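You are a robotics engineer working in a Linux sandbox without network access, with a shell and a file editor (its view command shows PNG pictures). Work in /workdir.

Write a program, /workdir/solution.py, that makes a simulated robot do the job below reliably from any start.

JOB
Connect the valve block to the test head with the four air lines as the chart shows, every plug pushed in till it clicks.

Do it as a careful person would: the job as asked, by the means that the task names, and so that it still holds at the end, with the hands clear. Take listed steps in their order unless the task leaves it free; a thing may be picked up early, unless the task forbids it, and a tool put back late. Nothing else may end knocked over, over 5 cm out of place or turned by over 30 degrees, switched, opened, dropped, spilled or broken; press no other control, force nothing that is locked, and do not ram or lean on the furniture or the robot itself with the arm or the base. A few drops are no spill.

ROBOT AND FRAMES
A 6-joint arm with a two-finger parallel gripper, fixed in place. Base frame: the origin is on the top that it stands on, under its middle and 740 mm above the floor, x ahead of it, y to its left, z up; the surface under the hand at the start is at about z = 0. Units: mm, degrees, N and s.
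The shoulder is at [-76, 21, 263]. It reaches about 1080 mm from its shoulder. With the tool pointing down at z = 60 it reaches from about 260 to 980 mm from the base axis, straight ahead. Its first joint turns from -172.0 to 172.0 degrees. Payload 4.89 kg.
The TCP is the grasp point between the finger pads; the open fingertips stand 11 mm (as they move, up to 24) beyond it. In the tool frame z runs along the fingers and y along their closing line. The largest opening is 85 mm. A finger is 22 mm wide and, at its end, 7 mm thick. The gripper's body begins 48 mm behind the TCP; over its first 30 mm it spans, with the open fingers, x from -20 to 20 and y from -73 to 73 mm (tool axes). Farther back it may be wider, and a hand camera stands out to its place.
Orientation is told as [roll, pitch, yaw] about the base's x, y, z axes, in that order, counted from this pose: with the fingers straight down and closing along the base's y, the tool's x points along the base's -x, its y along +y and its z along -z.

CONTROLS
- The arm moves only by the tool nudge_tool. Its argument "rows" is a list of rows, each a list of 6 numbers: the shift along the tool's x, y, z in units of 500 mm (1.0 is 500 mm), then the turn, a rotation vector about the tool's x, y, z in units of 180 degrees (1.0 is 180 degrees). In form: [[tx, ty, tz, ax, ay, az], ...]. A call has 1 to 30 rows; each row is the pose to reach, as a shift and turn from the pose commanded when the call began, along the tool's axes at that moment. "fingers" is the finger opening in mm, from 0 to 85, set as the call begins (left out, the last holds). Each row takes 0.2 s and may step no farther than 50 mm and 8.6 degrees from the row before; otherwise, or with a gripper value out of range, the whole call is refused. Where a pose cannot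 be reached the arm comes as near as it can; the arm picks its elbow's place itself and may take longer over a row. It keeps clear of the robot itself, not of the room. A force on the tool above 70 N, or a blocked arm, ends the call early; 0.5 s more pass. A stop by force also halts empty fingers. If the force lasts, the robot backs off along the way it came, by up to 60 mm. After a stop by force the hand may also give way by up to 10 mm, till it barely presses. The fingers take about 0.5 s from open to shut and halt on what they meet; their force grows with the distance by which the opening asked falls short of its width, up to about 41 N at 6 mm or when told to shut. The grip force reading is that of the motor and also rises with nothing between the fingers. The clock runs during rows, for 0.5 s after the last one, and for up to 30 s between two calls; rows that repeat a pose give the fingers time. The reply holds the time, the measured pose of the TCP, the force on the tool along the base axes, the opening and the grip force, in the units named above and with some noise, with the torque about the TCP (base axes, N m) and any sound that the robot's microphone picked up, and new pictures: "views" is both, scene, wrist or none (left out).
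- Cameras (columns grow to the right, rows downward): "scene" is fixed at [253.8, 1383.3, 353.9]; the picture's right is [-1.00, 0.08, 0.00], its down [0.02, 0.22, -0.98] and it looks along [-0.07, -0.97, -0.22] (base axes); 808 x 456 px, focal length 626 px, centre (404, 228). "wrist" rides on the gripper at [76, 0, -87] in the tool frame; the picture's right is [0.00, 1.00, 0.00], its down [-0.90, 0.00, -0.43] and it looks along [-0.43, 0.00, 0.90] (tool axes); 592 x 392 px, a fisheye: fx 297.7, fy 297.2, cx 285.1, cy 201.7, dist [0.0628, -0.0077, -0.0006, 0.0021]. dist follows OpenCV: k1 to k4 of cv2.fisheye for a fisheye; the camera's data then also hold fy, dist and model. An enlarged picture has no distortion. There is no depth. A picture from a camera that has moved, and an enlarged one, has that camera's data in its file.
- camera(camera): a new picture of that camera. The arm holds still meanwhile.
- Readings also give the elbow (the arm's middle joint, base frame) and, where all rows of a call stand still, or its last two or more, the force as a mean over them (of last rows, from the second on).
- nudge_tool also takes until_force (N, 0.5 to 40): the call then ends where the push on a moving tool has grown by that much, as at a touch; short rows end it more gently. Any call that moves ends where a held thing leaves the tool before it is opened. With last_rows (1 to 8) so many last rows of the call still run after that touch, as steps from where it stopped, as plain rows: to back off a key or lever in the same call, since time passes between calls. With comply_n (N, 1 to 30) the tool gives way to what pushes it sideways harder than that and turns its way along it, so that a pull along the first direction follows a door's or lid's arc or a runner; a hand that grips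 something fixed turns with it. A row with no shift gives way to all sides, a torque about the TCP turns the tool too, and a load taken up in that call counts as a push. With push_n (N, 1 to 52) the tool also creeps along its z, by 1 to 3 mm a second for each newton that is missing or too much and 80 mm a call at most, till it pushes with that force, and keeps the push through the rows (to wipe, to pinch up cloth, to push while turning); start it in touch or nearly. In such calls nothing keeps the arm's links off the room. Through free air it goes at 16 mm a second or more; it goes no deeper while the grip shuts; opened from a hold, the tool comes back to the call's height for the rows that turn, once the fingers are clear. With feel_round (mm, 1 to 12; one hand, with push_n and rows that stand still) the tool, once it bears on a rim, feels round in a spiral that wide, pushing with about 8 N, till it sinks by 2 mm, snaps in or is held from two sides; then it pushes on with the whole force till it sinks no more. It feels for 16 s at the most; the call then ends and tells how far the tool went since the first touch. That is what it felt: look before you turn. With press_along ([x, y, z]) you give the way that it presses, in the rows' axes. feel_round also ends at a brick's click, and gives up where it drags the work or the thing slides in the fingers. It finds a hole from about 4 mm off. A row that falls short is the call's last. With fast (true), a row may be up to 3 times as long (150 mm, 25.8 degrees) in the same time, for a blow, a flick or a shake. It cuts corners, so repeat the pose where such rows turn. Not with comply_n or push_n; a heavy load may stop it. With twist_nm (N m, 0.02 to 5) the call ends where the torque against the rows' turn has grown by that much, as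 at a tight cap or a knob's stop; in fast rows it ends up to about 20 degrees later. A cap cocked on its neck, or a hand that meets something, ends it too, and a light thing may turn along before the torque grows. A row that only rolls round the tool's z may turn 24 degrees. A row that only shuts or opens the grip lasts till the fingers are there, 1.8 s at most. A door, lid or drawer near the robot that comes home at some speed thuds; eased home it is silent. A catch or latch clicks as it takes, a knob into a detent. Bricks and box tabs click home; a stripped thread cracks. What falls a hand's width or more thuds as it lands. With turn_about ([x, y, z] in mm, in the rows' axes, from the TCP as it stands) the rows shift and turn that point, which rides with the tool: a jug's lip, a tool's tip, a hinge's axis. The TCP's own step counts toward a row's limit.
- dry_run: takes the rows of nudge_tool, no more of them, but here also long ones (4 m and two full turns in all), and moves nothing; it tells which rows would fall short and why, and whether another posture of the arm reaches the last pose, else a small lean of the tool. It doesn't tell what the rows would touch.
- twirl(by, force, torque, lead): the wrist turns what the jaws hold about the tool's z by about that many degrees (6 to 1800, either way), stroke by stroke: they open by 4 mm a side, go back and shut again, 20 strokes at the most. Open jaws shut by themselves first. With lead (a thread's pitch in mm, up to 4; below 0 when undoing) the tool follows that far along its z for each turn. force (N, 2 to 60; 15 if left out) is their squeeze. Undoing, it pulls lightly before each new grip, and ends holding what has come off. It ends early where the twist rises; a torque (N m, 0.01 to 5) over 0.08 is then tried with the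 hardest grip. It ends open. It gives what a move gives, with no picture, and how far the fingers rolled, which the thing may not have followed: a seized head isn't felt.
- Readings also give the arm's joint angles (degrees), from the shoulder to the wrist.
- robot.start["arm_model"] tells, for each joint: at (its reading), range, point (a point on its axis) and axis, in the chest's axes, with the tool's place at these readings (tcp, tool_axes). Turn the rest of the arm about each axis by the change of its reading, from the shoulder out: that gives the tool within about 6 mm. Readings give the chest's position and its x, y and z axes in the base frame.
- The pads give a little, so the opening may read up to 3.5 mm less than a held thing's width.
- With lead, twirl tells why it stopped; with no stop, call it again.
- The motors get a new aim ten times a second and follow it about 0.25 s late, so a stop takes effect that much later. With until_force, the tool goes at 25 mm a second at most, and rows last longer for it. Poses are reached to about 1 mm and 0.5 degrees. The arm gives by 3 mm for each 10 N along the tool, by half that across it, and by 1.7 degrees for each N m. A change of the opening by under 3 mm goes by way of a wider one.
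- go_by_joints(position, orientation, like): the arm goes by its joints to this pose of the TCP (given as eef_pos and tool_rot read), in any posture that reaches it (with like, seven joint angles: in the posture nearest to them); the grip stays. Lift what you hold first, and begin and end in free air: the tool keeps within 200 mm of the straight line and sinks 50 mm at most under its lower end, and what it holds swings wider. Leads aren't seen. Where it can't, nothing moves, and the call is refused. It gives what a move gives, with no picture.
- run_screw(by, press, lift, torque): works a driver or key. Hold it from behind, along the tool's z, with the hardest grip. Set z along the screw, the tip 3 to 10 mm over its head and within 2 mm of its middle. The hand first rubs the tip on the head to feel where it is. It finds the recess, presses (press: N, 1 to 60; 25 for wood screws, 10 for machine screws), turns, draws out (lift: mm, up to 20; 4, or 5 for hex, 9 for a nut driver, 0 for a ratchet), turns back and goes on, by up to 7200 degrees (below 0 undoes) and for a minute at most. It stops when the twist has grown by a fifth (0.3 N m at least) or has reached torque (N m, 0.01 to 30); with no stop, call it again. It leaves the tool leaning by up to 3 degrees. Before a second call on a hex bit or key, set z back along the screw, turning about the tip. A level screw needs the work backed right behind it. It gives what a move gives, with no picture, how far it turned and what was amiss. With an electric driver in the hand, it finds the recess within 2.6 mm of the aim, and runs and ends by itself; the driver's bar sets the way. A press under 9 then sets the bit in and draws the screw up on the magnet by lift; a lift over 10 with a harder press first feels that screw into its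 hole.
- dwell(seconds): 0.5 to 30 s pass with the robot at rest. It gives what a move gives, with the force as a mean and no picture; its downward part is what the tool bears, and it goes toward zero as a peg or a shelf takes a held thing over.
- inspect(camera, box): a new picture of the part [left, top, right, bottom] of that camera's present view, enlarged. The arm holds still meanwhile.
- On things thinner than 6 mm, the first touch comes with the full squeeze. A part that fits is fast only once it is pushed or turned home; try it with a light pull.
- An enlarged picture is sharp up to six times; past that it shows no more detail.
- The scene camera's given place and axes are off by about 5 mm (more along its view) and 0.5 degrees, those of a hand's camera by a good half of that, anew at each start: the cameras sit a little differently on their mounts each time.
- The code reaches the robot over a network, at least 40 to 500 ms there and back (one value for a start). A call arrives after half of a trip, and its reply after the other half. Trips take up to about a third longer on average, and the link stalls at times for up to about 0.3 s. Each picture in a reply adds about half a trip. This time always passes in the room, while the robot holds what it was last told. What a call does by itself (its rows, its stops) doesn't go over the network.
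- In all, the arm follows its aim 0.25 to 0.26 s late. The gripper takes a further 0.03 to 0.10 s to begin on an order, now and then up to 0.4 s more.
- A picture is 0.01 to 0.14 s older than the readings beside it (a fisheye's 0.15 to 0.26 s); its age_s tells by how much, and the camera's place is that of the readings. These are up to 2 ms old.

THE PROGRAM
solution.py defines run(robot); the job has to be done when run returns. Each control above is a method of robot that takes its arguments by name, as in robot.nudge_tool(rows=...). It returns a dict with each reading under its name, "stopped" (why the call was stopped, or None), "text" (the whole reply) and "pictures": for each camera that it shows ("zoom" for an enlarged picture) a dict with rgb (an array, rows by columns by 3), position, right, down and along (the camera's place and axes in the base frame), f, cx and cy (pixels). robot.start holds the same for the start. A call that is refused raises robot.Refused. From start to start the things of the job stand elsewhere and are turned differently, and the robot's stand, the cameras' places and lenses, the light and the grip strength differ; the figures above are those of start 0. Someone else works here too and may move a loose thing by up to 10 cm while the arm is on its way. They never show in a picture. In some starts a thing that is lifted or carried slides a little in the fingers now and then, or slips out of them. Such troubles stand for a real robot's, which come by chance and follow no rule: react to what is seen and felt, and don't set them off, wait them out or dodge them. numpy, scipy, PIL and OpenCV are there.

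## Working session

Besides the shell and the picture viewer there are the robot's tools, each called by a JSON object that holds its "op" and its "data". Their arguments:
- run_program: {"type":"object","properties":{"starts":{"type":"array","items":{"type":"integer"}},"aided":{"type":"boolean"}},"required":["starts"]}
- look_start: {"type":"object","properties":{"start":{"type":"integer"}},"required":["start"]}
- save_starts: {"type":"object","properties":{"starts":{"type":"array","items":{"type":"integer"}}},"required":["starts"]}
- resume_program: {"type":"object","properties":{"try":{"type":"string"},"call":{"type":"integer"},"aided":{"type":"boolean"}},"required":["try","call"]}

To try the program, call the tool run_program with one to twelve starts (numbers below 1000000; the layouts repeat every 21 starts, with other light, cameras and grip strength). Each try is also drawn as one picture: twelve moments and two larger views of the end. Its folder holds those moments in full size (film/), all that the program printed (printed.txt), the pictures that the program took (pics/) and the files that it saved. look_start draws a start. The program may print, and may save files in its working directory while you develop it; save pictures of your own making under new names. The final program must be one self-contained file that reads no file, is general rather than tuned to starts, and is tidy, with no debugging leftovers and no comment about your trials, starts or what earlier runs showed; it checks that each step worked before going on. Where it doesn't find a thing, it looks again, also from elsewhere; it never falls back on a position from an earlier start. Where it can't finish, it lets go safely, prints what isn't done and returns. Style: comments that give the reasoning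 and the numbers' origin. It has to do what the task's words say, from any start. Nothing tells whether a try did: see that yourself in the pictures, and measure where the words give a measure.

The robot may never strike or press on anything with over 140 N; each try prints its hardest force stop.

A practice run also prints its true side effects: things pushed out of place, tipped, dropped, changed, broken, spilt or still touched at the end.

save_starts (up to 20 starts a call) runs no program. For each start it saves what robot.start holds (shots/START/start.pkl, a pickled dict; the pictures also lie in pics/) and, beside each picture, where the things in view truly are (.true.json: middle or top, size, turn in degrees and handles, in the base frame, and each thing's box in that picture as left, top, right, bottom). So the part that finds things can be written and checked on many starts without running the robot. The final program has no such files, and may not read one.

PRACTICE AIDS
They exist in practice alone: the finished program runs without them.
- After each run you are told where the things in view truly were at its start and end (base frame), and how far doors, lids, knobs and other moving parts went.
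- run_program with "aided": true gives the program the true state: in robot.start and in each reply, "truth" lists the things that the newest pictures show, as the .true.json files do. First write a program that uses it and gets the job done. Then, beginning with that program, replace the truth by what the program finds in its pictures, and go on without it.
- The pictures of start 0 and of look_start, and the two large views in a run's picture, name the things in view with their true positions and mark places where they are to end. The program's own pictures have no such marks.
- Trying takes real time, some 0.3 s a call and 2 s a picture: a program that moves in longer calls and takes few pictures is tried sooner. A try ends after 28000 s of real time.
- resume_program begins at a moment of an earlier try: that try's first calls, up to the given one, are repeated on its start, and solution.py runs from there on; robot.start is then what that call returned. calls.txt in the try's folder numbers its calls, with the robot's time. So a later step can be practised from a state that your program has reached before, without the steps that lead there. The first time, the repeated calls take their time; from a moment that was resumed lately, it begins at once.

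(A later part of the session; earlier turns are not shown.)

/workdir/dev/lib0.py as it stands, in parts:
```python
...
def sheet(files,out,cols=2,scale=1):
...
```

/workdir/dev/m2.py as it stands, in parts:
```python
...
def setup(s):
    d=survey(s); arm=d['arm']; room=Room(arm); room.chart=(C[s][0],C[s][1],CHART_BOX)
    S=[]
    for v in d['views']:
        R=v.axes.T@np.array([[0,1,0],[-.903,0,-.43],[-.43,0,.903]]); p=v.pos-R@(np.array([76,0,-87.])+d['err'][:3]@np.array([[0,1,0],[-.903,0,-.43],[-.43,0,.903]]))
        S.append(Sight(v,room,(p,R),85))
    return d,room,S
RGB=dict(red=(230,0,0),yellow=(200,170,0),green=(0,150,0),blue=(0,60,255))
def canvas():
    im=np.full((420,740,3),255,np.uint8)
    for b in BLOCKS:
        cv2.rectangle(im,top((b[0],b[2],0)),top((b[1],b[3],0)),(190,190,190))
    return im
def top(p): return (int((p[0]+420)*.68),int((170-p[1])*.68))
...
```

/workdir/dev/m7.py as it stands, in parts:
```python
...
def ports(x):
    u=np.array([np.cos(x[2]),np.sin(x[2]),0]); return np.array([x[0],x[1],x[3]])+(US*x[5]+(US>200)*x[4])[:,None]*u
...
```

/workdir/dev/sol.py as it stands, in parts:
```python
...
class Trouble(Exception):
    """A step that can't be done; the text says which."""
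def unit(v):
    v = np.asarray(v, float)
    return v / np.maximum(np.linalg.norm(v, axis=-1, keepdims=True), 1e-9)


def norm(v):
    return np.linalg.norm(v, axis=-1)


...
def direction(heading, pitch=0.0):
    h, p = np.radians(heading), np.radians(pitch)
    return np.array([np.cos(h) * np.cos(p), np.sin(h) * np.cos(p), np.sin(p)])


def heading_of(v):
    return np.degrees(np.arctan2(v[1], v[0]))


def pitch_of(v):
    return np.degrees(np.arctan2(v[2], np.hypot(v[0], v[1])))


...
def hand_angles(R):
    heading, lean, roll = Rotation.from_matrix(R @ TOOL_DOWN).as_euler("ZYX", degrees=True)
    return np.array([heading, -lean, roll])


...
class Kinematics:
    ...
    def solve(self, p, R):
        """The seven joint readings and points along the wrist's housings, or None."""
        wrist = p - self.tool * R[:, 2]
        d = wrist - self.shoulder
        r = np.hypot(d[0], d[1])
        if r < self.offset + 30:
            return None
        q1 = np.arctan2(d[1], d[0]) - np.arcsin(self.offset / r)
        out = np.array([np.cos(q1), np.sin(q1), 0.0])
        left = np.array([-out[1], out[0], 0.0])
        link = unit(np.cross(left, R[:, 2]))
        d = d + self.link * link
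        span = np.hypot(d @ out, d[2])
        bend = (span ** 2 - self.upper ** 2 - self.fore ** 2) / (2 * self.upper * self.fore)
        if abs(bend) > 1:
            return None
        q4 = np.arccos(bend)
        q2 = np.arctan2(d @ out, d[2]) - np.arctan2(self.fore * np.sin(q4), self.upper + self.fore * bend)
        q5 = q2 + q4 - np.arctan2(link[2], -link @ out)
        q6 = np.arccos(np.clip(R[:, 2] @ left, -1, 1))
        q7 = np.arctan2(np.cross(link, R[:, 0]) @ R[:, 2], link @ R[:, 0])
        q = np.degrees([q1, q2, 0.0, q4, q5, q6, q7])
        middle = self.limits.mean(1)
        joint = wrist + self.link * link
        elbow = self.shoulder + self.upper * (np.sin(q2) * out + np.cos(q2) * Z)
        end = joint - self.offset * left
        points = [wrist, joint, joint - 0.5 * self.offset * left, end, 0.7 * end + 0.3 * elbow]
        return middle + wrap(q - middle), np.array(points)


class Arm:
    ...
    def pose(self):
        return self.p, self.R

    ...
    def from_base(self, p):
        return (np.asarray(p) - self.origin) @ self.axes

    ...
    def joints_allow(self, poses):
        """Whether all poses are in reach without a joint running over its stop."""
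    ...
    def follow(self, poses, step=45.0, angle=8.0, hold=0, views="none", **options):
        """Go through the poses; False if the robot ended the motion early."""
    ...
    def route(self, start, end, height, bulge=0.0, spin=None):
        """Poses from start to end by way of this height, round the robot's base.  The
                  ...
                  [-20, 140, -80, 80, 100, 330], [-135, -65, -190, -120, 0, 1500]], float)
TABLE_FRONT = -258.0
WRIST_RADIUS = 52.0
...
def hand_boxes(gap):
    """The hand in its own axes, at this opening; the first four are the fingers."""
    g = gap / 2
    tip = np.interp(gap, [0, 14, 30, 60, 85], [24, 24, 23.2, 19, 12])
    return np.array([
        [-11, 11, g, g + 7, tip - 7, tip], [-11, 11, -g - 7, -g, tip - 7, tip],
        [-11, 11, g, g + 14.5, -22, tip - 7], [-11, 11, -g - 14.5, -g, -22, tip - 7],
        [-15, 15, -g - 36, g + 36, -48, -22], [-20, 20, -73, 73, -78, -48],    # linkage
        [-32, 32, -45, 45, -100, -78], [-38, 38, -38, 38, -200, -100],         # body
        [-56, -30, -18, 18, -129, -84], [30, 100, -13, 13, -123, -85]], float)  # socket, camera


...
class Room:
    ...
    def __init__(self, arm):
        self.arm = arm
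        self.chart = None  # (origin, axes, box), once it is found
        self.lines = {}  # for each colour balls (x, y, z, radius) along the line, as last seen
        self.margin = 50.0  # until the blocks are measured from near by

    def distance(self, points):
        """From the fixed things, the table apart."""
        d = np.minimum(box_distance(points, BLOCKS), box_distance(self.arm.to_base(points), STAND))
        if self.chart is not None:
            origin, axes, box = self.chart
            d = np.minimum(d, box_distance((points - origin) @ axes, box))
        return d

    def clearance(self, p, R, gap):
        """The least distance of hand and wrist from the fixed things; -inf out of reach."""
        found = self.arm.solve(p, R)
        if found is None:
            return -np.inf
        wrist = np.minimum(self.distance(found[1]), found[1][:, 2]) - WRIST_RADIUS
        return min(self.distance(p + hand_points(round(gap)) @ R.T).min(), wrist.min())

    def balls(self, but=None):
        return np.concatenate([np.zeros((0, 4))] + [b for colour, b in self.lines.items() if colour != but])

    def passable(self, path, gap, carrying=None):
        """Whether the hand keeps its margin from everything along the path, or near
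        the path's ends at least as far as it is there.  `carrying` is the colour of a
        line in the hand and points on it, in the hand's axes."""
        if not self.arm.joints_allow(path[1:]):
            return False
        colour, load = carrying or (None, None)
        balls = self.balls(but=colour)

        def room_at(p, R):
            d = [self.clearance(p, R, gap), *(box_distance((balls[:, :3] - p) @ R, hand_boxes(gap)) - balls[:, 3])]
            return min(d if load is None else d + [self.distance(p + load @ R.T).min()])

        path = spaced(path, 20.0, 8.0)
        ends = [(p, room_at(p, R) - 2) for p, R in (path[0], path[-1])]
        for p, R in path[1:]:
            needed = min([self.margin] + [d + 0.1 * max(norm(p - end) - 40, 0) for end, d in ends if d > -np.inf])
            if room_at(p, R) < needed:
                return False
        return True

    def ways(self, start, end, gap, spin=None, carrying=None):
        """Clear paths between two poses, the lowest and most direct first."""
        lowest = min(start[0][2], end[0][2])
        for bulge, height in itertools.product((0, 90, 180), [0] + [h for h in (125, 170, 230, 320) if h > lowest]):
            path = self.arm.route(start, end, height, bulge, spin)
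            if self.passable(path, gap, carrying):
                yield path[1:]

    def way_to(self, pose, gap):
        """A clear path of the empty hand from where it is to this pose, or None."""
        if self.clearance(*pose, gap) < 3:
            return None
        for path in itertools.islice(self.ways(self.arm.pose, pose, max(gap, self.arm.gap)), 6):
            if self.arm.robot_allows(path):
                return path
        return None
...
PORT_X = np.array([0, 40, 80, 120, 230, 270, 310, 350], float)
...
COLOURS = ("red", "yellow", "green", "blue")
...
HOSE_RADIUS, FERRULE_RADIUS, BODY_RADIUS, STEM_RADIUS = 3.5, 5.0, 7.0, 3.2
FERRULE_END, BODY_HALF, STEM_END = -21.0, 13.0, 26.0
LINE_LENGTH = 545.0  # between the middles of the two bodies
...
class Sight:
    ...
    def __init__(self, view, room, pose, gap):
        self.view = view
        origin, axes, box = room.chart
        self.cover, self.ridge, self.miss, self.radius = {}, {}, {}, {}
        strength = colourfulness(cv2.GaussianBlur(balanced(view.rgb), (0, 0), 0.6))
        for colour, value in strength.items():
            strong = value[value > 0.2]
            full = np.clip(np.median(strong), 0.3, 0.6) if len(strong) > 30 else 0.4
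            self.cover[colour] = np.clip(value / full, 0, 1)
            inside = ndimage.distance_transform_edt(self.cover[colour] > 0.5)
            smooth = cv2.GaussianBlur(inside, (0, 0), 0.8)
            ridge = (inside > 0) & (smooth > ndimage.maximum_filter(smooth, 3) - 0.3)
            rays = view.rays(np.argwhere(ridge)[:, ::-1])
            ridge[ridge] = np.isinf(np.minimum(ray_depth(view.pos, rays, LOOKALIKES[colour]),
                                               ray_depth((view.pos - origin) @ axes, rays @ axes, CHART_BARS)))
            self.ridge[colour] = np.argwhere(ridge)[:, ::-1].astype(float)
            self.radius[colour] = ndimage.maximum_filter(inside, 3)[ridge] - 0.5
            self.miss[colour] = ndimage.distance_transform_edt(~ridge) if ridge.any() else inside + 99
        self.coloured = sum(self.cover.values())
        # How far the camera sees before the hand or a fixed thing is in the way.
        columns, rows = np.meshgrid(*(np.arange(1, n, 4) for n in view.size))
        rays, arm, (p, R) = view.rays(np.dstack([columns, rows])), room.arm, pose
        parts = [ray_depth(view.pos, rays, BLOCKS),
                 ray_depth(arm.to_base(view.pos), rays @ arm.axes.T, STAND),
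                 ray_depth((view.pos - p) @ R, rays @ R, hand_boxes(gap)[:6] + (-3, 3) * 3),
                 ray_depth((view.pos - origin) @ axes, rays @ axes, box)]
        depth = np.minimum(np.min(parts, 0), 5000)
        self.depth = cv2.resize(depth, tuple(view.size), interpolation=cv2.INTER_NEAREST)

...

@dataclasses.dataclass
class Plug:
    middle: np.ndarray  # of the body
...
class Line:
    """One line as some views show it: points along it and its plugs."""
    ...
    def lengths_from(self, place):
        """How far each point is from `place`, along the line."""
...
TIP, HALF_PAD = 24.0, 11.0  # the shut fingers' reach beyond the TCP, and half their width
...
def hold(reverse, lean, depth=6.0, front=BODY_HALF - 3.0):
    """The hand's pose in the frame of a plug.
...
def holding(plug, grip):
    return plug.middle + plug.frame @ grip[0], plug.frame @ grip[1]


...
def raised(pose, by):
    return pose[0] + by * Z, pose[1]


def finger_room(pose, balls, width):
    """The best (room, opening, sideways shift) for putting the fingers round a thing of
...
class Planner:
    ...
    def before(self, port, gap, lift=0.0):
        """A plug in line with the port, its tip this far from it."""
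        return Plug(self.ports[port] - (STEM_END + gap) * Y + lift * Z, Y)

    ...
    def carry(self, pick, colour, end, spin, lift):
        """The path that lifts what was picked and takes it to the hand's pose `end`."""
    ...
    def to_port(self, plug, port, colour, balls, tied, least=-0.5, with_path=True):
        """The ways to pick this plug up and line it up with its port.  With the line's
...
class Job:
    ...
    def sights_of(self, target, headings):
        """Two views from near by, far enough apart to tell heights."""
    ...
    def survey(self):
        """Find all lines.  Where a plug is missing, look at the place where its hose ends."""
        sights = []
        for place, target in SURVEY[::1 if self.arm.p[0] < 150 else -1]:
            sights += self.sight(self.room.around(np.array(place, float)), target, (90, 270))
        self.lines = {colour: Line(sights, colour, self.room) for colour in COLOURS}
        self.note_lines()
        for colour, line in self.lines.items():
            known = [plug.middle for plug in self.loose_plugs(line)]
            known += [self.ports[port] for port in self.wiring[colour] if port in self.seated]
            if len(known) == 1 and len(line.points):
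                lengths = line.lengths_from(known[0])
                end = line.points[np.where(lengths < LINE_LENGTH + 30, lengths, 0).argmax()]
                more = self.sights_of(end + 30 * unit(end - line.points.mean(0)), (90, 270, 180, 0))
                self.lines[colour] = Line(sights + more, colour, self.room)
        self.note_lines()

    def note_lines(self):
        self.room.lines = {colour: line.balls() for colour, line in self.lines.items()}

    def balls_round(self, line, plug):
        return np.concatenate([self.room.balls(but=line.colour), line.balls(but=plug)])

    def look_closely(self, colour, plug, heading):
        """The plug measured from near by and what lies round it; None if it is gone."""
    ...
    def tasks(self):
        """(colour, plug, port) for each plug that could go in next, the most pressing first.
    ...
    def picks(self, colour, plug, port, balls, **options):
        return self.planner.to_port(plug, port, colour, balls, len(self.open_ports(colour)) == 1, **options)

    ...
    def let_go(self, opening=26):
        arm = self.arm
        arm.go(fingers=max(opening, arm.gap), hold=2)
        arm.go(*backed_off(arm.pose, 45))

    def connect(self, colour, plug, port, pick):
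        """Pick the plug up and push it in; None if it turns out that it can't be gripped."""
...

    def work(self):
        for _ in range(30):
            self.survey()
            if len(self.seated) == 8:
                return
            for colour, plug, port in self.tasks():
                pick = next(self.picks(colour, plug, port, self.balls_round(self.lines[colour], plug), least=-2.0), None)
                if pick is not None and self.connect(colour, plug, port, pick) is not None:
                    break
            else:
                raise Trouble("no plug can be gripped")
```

View /workdir/dev/a.png

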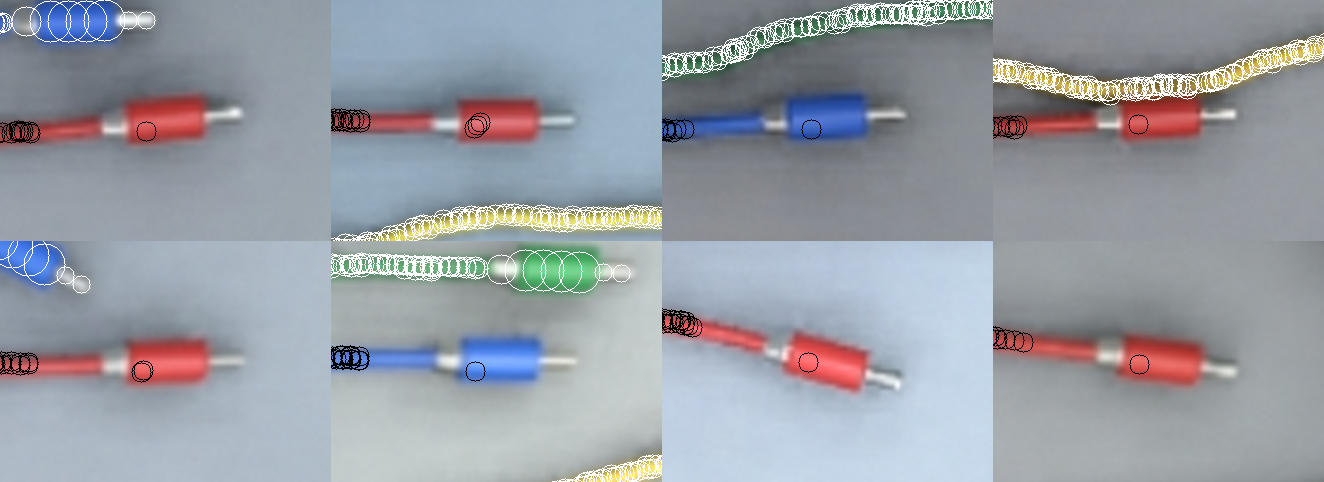

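```bash
cd /workdir; python3 - <<'E'
s=open('src/p5_lines.py').read()
a=s.index("    def balls(self, but=None):")
s=s[:a]+'''    def balls(self, but=None):
        """The line as balls (x, y, z, radius); `but` leaves out a plug and the hose just behind it."""
        points = self.points
        for plug in self.plugs:
            local = (points - plug.middle) @ plug.frame
            aside = norm(local[:, 1:] * (1, 0.35)) > 8 - 0.2 * np.minimum(local[:, 0] - FERRULE_END, 0)
            points = points[aside | (local[:, 0] < (-45 if plug is but else FERRULE_END)) | (local[:, 0] > STEM_END)]
        hose = np.column_stack([points, np.full(len(points), HOSE_RADIUS)])
        return np.concatenate([hose] + [plug.balls() for plug in self.plugs if plug is not but])

    def course(self, start):
        """Points every 10 mm along the line, from `start` at one of its ends."""
        points = np.vstack([start, self.points])
        d = norm(points[:, None] - points)
        # Gaps are bridged, but at a price that makes the way keep to the hose.
        cost, previous = dijkstra(np.maximum(d, d * d / 14), indices=0, return_predecessors=True)
        length = np.zeros(len(points))
        for k in np.argsort(cost)[1:]:
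            length[k] = length[previous[k]] + d[k, previous[k]]
        way = [np.where(length < LINE_LENGTH + 30, length, 0).argmax()]
        while way[-1]:
            way.append(previous[way[-1]])
        at = np.arange(0, length[way[0]] + 1e-6, 10.0)
        return np.column_stack([np.interp(at, length[way[::-1]], c) for c in points[way[::-1]].T])

    def piece(self, place):
        """The middle and direction of the hose near this place, as a Plug; None if it isn't plain."""
        for reach in (16, 14):
            points = self.points[norm(self.points - place) < reach]
            if len(points) < 5:
                return None
            place = points.mean(0)
        _, spread, axes = np.linalg.svd(points - place)
        if spread[1] > 0.45 * spread[0]:
            return None
        if place[2] < HOSE_RADIUS + 2.5 and abs(axes[0, 2]) < 0.25 and place[1] > TABLE_FRONT:
            return Plug(np.append(place[:2], HOSE_RADIUS), direction(heading_of(axes[0])))
        return Plug(place, axes[0])
'''
open('src/p5_lines.py','w').write(s)

s=open('src/p2_room.py').read()
s=s.replace('''        [-15, 15, -g - 36, g + 36, -48, -22], [-20, 20, -73, 73, -78, -48],    # linkage
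''','''        [-15, 15, -g - 33, g + 33, -35, -22], [-18, 18, -g / 2 - 49, g / 2 + 49, -52, -35],  # linkage
        [-20, 20, -g / 5 - 65, g / 5 + 65, -78, -52],
''')
open('src/p2_room.py','w').write(s)
s=open('src/p5_lines.py').read()
s=s.replace("hand_boxes(gap)[:6]","hand_boxes(gap)[:7]")
open('src/p5_lines.py','w').write(s)

s=open('src/p1_base.py').read()
s=s.replace('''            return None
        return q, self.from_base(points)''','''            return None
        if q[3] > np.interp(q[4], (50, 90, 110), (128, 146, 158)):  # the hand would meet the upper arm
            return None
        return q, self.from_base(points)''')
open('src/p1_base.py','w').write(s)

s=open('src/p6_grips.py').read()
s=s.replace('''@dataclasses.dataclass
class Pick:''','''def dragged(course, shifts, spins):
    """Where the plug at the start of `course` ends up if the hose is held at its end,
    moved by each of these shifts and turned by each of these angles: its middles and
    axes, and for how many mm the hose is pushed rather than pulled.

    The first 60 mm or so from the fingers keep their shape; beyond that, friction
    outweighs the hose's stiffness and each piece trails after the one before."""
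    count = max(int(round((len(course) - 1) / 3)), 1)
    nodes = course[np.linspace(len(course) - 1, 0, count + 1).round().astype(int)]
    links = norm(np.diff(nodes, axis=0))
    nodes = np.tile(nodes[:, 0] + 1j * nodes[:, 1], (len(shifts), 1))
    start, stiff, pushed = nodes.copy(), min(count, 2), np.zeros(len(shifts))
    for t in np.linspace(0, 1, 21)[1:]:
        turned = (start[:, :stiff + 1] - start[:, :1]) * np.exp(1j * np.radians(spins * t))[:, None]
        nodes[:, :stiff + 1] = (start[:, 0] + t * (shifts[:, 0] + 1j * shifts[:, 1]))[:, None] + turned
        for k in range(stiff + 1, count + 1):
            link = nodes[:, k] - nodes[:, k - 1]
            if k == stiff + 1 and t > 0.06:
                pushed += np.maximum(links[k - 1] - np.abs(link), 0)
            nodes[:, k] = nodes[:, k - 1] + link / np.maximum(np.abs(link), 1e-6) * links[k - 1]
    end, last = nodes[:, -1], nodes[:, -1] - nodes[:, -2]
    return (np.column_stack([end.real, end.imag, np.full(len(end), BODY_RADIUS)]),
            unit(np.column_stack([last.real, last.imag, np.zeros(len(end))])), pushed)


@dataclasses.dataclass
class Tow:
    """A way to bring a plug into the open."""
    thing: Plug  # what is gripped: a piece of hose, or the plug itself
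    width: float
    shift: np.ndarray
    spin: float


@dataclasses.dataclass
class Pick:''')
s+='''
    def to_drop(self, tow, colour, balls, least=0.0, with_path=True):
        """The ways to pick up what is towed and put it down again, just over other lines."""
        thing, is_plug = tow.thing, tow.width > 2 * HOSE_RADIUS
        goal = Plug((thing.middle + tow.shift) * (1, 1, 0) + 19 * Z, direction(heading_of(thing.axis) + tow.spin))
        depth = 6.0 if is_plug or thing.middle[2] > 18 else 3.0
        upright = -pitch_of(thing.axis)
        for lean, reverse in itertools.product((upright / 2, upright, 22, -22), (False, True)):
            grip = hold(reverse, lean, depth, HALF_PAD + 8 * np.sin(np.radians(lean)))
            pick = self.reach(thing, grip, balls, tow.width)
            if pick is None or pick.room < least:
                continue
            down = holding(goal, grip)
            if self.room.clearance(*down, 26) < 8 or finger_room(down, self.room.balls(but=colour), 14)[0] < 0:
                continue
            over = raised(down, 22)
            if not self.arm.joints_allow([pick.pose] + self.arm.route(raised(pick.pose, 25), over, 0, 0, tow.spin)):
                continue
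            if with_path:
                pick.path = self.carry(pick, colour, over, tow.spin, 35)
                if pick.path is None:
                    continue
                pick.path.append(down)
            yield pick

    def openness(self, places, colour):
        """How far plugs at these places are from the nearest thing that hinders a grip:
        other lines, the hand's half width from the blocks, the table's edge, the ends
        of the arm's reach.  More than 40 mm is of no further use."""
        others = self.room.balls(but=colour)
        radius = norm((places - self.arm.from_base(self.arm.kinematics.shoulder))[:, :2])
        d = [self.room.distance(places + 90 * Z) - 55, self.room.distance(places + 150 * Z) - 55,
             self.room.distance(places) - 25, places[:, 1] - TABLE_FRONT, places[:, 0] - TABLE_LEFT - 20,
             -places[:, 1] + 0.3 * np.abs(places[:, 0] - 175) - 40, radius - 290, 900 - radius]
        if len(others):
            d.append(cKDTree(others[:, :2]).query(places[:, :2])[0])
        return np.minimum(np.min(d, 0), 40)

    def tows(self, line, plug, port, tied_to, chance):
        """Tows that promise to leave the plug where it can be picked, the best first.
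        `tied_to` is the port that holds the line's other end, if any."""
        course, others = line.course(plug.middle), self.room.balls(but=line.colour)
        moves = np.array(list(itertools.product((0, 40, 70, 110, 160, 220), range(0, 360, 20), (0, -35, 35, -70, 70))))
        shifts, spins = np.array([length * direction(h) for length, h, _ in moves]), moves[:, 2]
        options = []
        for k in (0, 5, 6, 8, 10, 12, 15, 18, 21, 25, 29, 33, 38, 43, 48):
            thing = plug if k == 0 else line.piece(course[k]) if k < len(course) else None
            if thing is None or abs(pitch_of(thing.axis)) > 50:
                continue
            middles, axes, pushed = dragged(course[:k + 1] if k else plug.middle - np.outer((0, 0.1), plug.axis), shifts, spins)
            goals = thing.middle * (1, 1, 0) + shifts
            score = (self.openness(middles, line.colour) + np.minimum(self.openness(goals + 7 * Z, line.colour), 15) / 2
                     - 0.5 * pushed - 0.4 * k - 0.05 * moves[:, 0] - 0.12 * np.abs(spins) + chance(len(moves)))
            score[goals[:, 1] < TABLE_FRONT + 20] = -np.inf
            if tied_to is not None:  # the plug and the bend take up some of the length
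                score[norm(goals - self.ports[tied_to] + 50 * Y) > LINE_LENGTH - 10 * k - 75] = -np.inf
            own = line.balls(but=plug) if k == 0 else line.balls()
            if k:
                own = own[norm(own[:, :3] - course[max(k - 4, 0):k + 5, None]).min(0) > 9]
            balls = np.concatenate([others, own])
            if any(self.reach(thing, hold(r, lean, 3.0, HALF_PAD), balls, 7.0 if k else 14.0)
                   for r in (False, True) for lean in (0, 22, -22)):
                options += [(score[j], Tow(thing, 7.0 if k else 14.0, shifts[j], spins[j]), balls, Plug(middles[j], axes[j]))
                            for j in np.argsort(-score)[:25] if np.isfinite(score[j])]
        options.sort(key=lambda option: -option[0])
        for sure in (True, False):  # a tow that only gets the plug part of the way comes second
            for _, tow, balls, after in options:
                if not sure or any(self.to_port(after, port, line.colour, others, tied_to is not None, 1.0, False)):
                    for pick in itertools.islice(self.to_drop(tow, line.colour, balls, 0.5), 1):
                        yield tow, pick, balls, after
'''
open('src/p6_grips.py','w').write(s)
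s=open('src/p2_room.py').read()
s=s.replace("TABLE_FRONT = -258.0","TABLE_FRONT, TABLE_LEFT = -258.0, -430.0")
open('src/p2_room.py','w').write(s)

s=open('src/p7_job.py').read()
s=s.replace('''                lengths = line.lengths_from(known[0])
                end = line.points[np.where(lengths < LINE_LENGTH + 30, lengths, 0).argmax()]
                more = self.sights_of(end + 30 * unit(end - line.points.mean(0)), (90, 270, 180, 0))
''','''                course = line.course(known[0])
                end = course[-1] + min(LINE_LENGTH - 10 * len(course), 80) * unit(course[-1] - course[-6:][0])
                more = self.sights_of(np.append(end[:2], max(end[2], 0)), (90, 270, 180, 0))
''')
s=s.replace('''        self.lines = {}

''','''        self.lines = {}
        self.random = np.random.default_rng(0)

''')
a=s.index("    def work(self):")
s=s[:a]+'''    def tow(self, colour, plug, port, failures):
        """Bring a plug into the open; None if no way is found.  The more often this has
        failed, the more freely the way is chosen."""
        arm, line = self.arm, self.lines[colour]
        tied_to = next((p for p in self.wiring[colour] if p in self.seated), None)
        tried = []
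        for tow, pick, balls, _ in self.planner.tows(line, plug, port, tied_to,
                                                     lambda n: 5.0 * failures * self.random.random(n)):
            if any(tow.thing is thing for thing in tried):
                continue
            tried.append(tow.thing)
            heading = hand_angles(pick.pose[1])[0]
            if tow.thing is plug:
                seen = self.look_closely(colour, plug, heading)
            else:
                seen = self.look_at_hose(colour, tow.thing, heading, balls)
            for pick in self.planner.to_drop(dataclasses.replace(tow, thing=seen[0]), colour, seen[1]) if seen else ():
                held = self.grip(pick, tow.width)
                if held:
                    arm.follow(pick.path, step=25.0)
                    self.let_go(pick.opening)
                    print(f"{colour} line moved to free its plug")
                if held is not None:
                    return held
            if len(tried) >= 3:
                break
        return None

    def look_at_hose(self, colour, piece, heading, balls):
        sights = self.sights_of(piece.middle, (heading, heading + 40, heading - 40))
        if len(sights) < 2:
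            return None
        close = {c: Line(sights, c, self.room, near=piece.middle) for c in COLOURS}
        found = close.pop(colour).piece(piece.middle)
        if found is None:
            return None
        found.axis *= np.sign(found.axis @ piece.axis)
        return found, np.concatenate([balls - (0, 0, 0, 2)] + [line.balls() for line in close.values()])

    def work(self):
        failures = dict.fromkeys(range(8), 0)
        for _ in range(36):
            self.survey()
            if len(self.seated) == 8:
                return
            # A plug that keeps failing waits, since work on the others may free it.
            for colour, plug, port in sorted(self.tasks(), key=lambda task: failures[task[2]] // 3):
                balls = self.balls_round(self.lines[colour], plug)
                pick = next(self.picks(colour, plug, port, balls, least=-1.5), None)
                done = None if pick is None else self.connect(colour, plug, port, pick)
                if done is None:
                    done = self.tow(colour, plug, port, failures[port])
                failures[port] += 1
                if done is not None:
                    break
            else:
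                raise Trouble("no plug can be gripped")
'''
open('src/p7_job.py','w').write(s)
E
cat > dev/m4.py <<'E'
from m2 import *
import sol
ims=[]
for s in (map(int,sys.argv[1:]) if len(sys.argv)>1 else range(21)):
    d,room,S=setup(s); room.margin=15
    job=object.__new__(Job); job.arm=d['arm']; job.room=room; job.seated=set(); job.wiring={'red': (3, 5), 'green': (2, 7), 'yellow': (1, 4), 'blue': (0, 6)}
    job.ports=np.array([[x,0,41.] for x in PORT_X]); job.planner=Planner(room,job.ports)
    job.lines={c:Line(S,c,room) for c in COLOURS}; job.note_lines(); t=time.time(); out=[]; im=canvas()
    for c,L in job.lines.items():
        for p in L.points: cv2.circle(im,top(p),0,RGB[c],-1)
        for P in L.plugs: cv2.line(im,top(P.middle-13*P.axis),top(P.middle+26*P.axis),RGB[c],4)
    first=True
    for c,plug,port in job.tasks():
        P=list(job.picks(c,plug,port,job.balls_round(job.lines[c],plug),least=-1.5))
        out.append(f"{c}:"+','.join(f"{hand_angles(p.grip[1])[1]:.0f}/{p.room:.1f}" for p in P))
        if not P and first:
            first=False
            r=next(job.planner.tows(job.lines[c],plug,port,None,np.zeros),None)
            if r:
                tow,pick,_,A=r; out.append(f'[tow {tow.thing.middle.round()} by {tow.shift.round()[:2]} {tow.spin}]')
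                cv2.arrowedLine(im,top(tow.thing.middle),top(tow.thing.middle+tow.shift),(0,0,0),1); cv2.arrowedLine(im,top(A.middle-13*A.axis),top(A.middle+26*A.axis),(255,0,255),2)
            else: out.append('[NO TOW]')
    cv2.circle(im,top(job.arm.from_base((60,0,0))),20,(0,0,0)); cv2.putText(im,str(s),(5,20),0,.7,(0,0,0)); ims.append(im[:320,100:])
    print(s,' '.join(out),round(time.time()-t,1))
sheet(ims[:12],'dev/a.png',3,.8)
E
python3 dev/m4.py 0 1 2 3 6 8 9 10 12 17 18 20
```

```text
0 blue: [tow [ -34. -116.    4.] by [-207.  -75.] 70] green: red:-30/12.0 yellow:-22/12.0 19.1
1 red: [tow [ 103. -121.    4.] by [-207.   75.] 0] blue:-30/2.2 green: yellow:-22/3.3 42.7
2 blue:-30/12.0 green: [tow [546. -31.   7.] by [ 35. -61.] 0] yellow: red:-30/0.3 3.0
3 green: [tow [-21. -27.   4.] by [-70.   0.] 0] red:26/12.0,-30/12.0 blue:26/12.0,-30/12.0 yellow: 2.9
6 green: [tow [ -9. -56.   4.] by [-220.    0.] -70] red: yellow:-22/12.0 3.3
8 blue:-30/2.2 green: [tow [260. -56.   4.] by [ 169. -141.] 0] yellow:-22/12.0 red: 1.7
9 green: [NO TOW] blue: red: yellow:-22/12.0 2.3
10 green:-26/0.7 blue:-30/2.1 red:-30/12.0 yellow:-22/12.0 0.9
12 yellow: [tow [273. -54.   8.] by [ 55. -95.] 0] green:-26/12.0 red:-30/12.0 blue: 2.4
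17 red:-30/12.0 blue:-30/11.7 green: [tow [434. -58.   7.] by [ 66. -24.] 0] 2.8
18 blue:-30/12.0 red:-30/12.0 yellow: [tow [106. -48.  10.] by [  28. -158.] -70] green: 9.2
20 green: [tow [348. -63.   4.] by [ -19. -108.] 0] blue: red:-30/12.0 yellow:-22/12.0 1.8
```

View /workdir/dev/a.png

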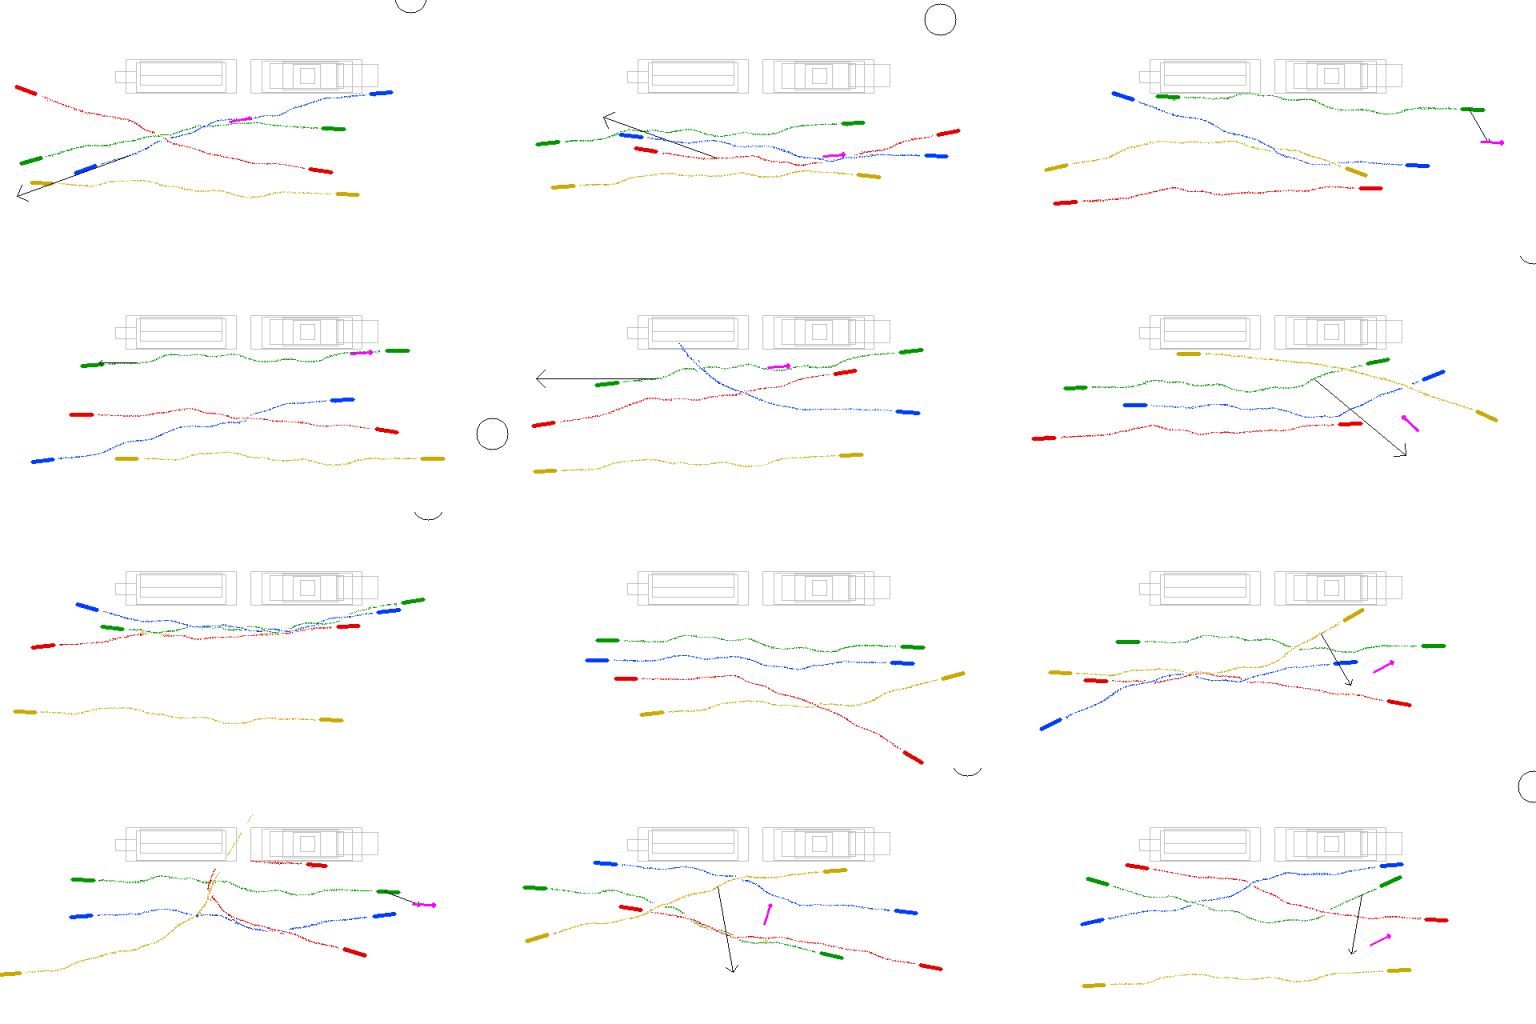

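```bash
cd /workdir; cat src/p*.py dev/x_v1.py > solution.py; python3 -c "import solution"
```

```text
(no output)
```

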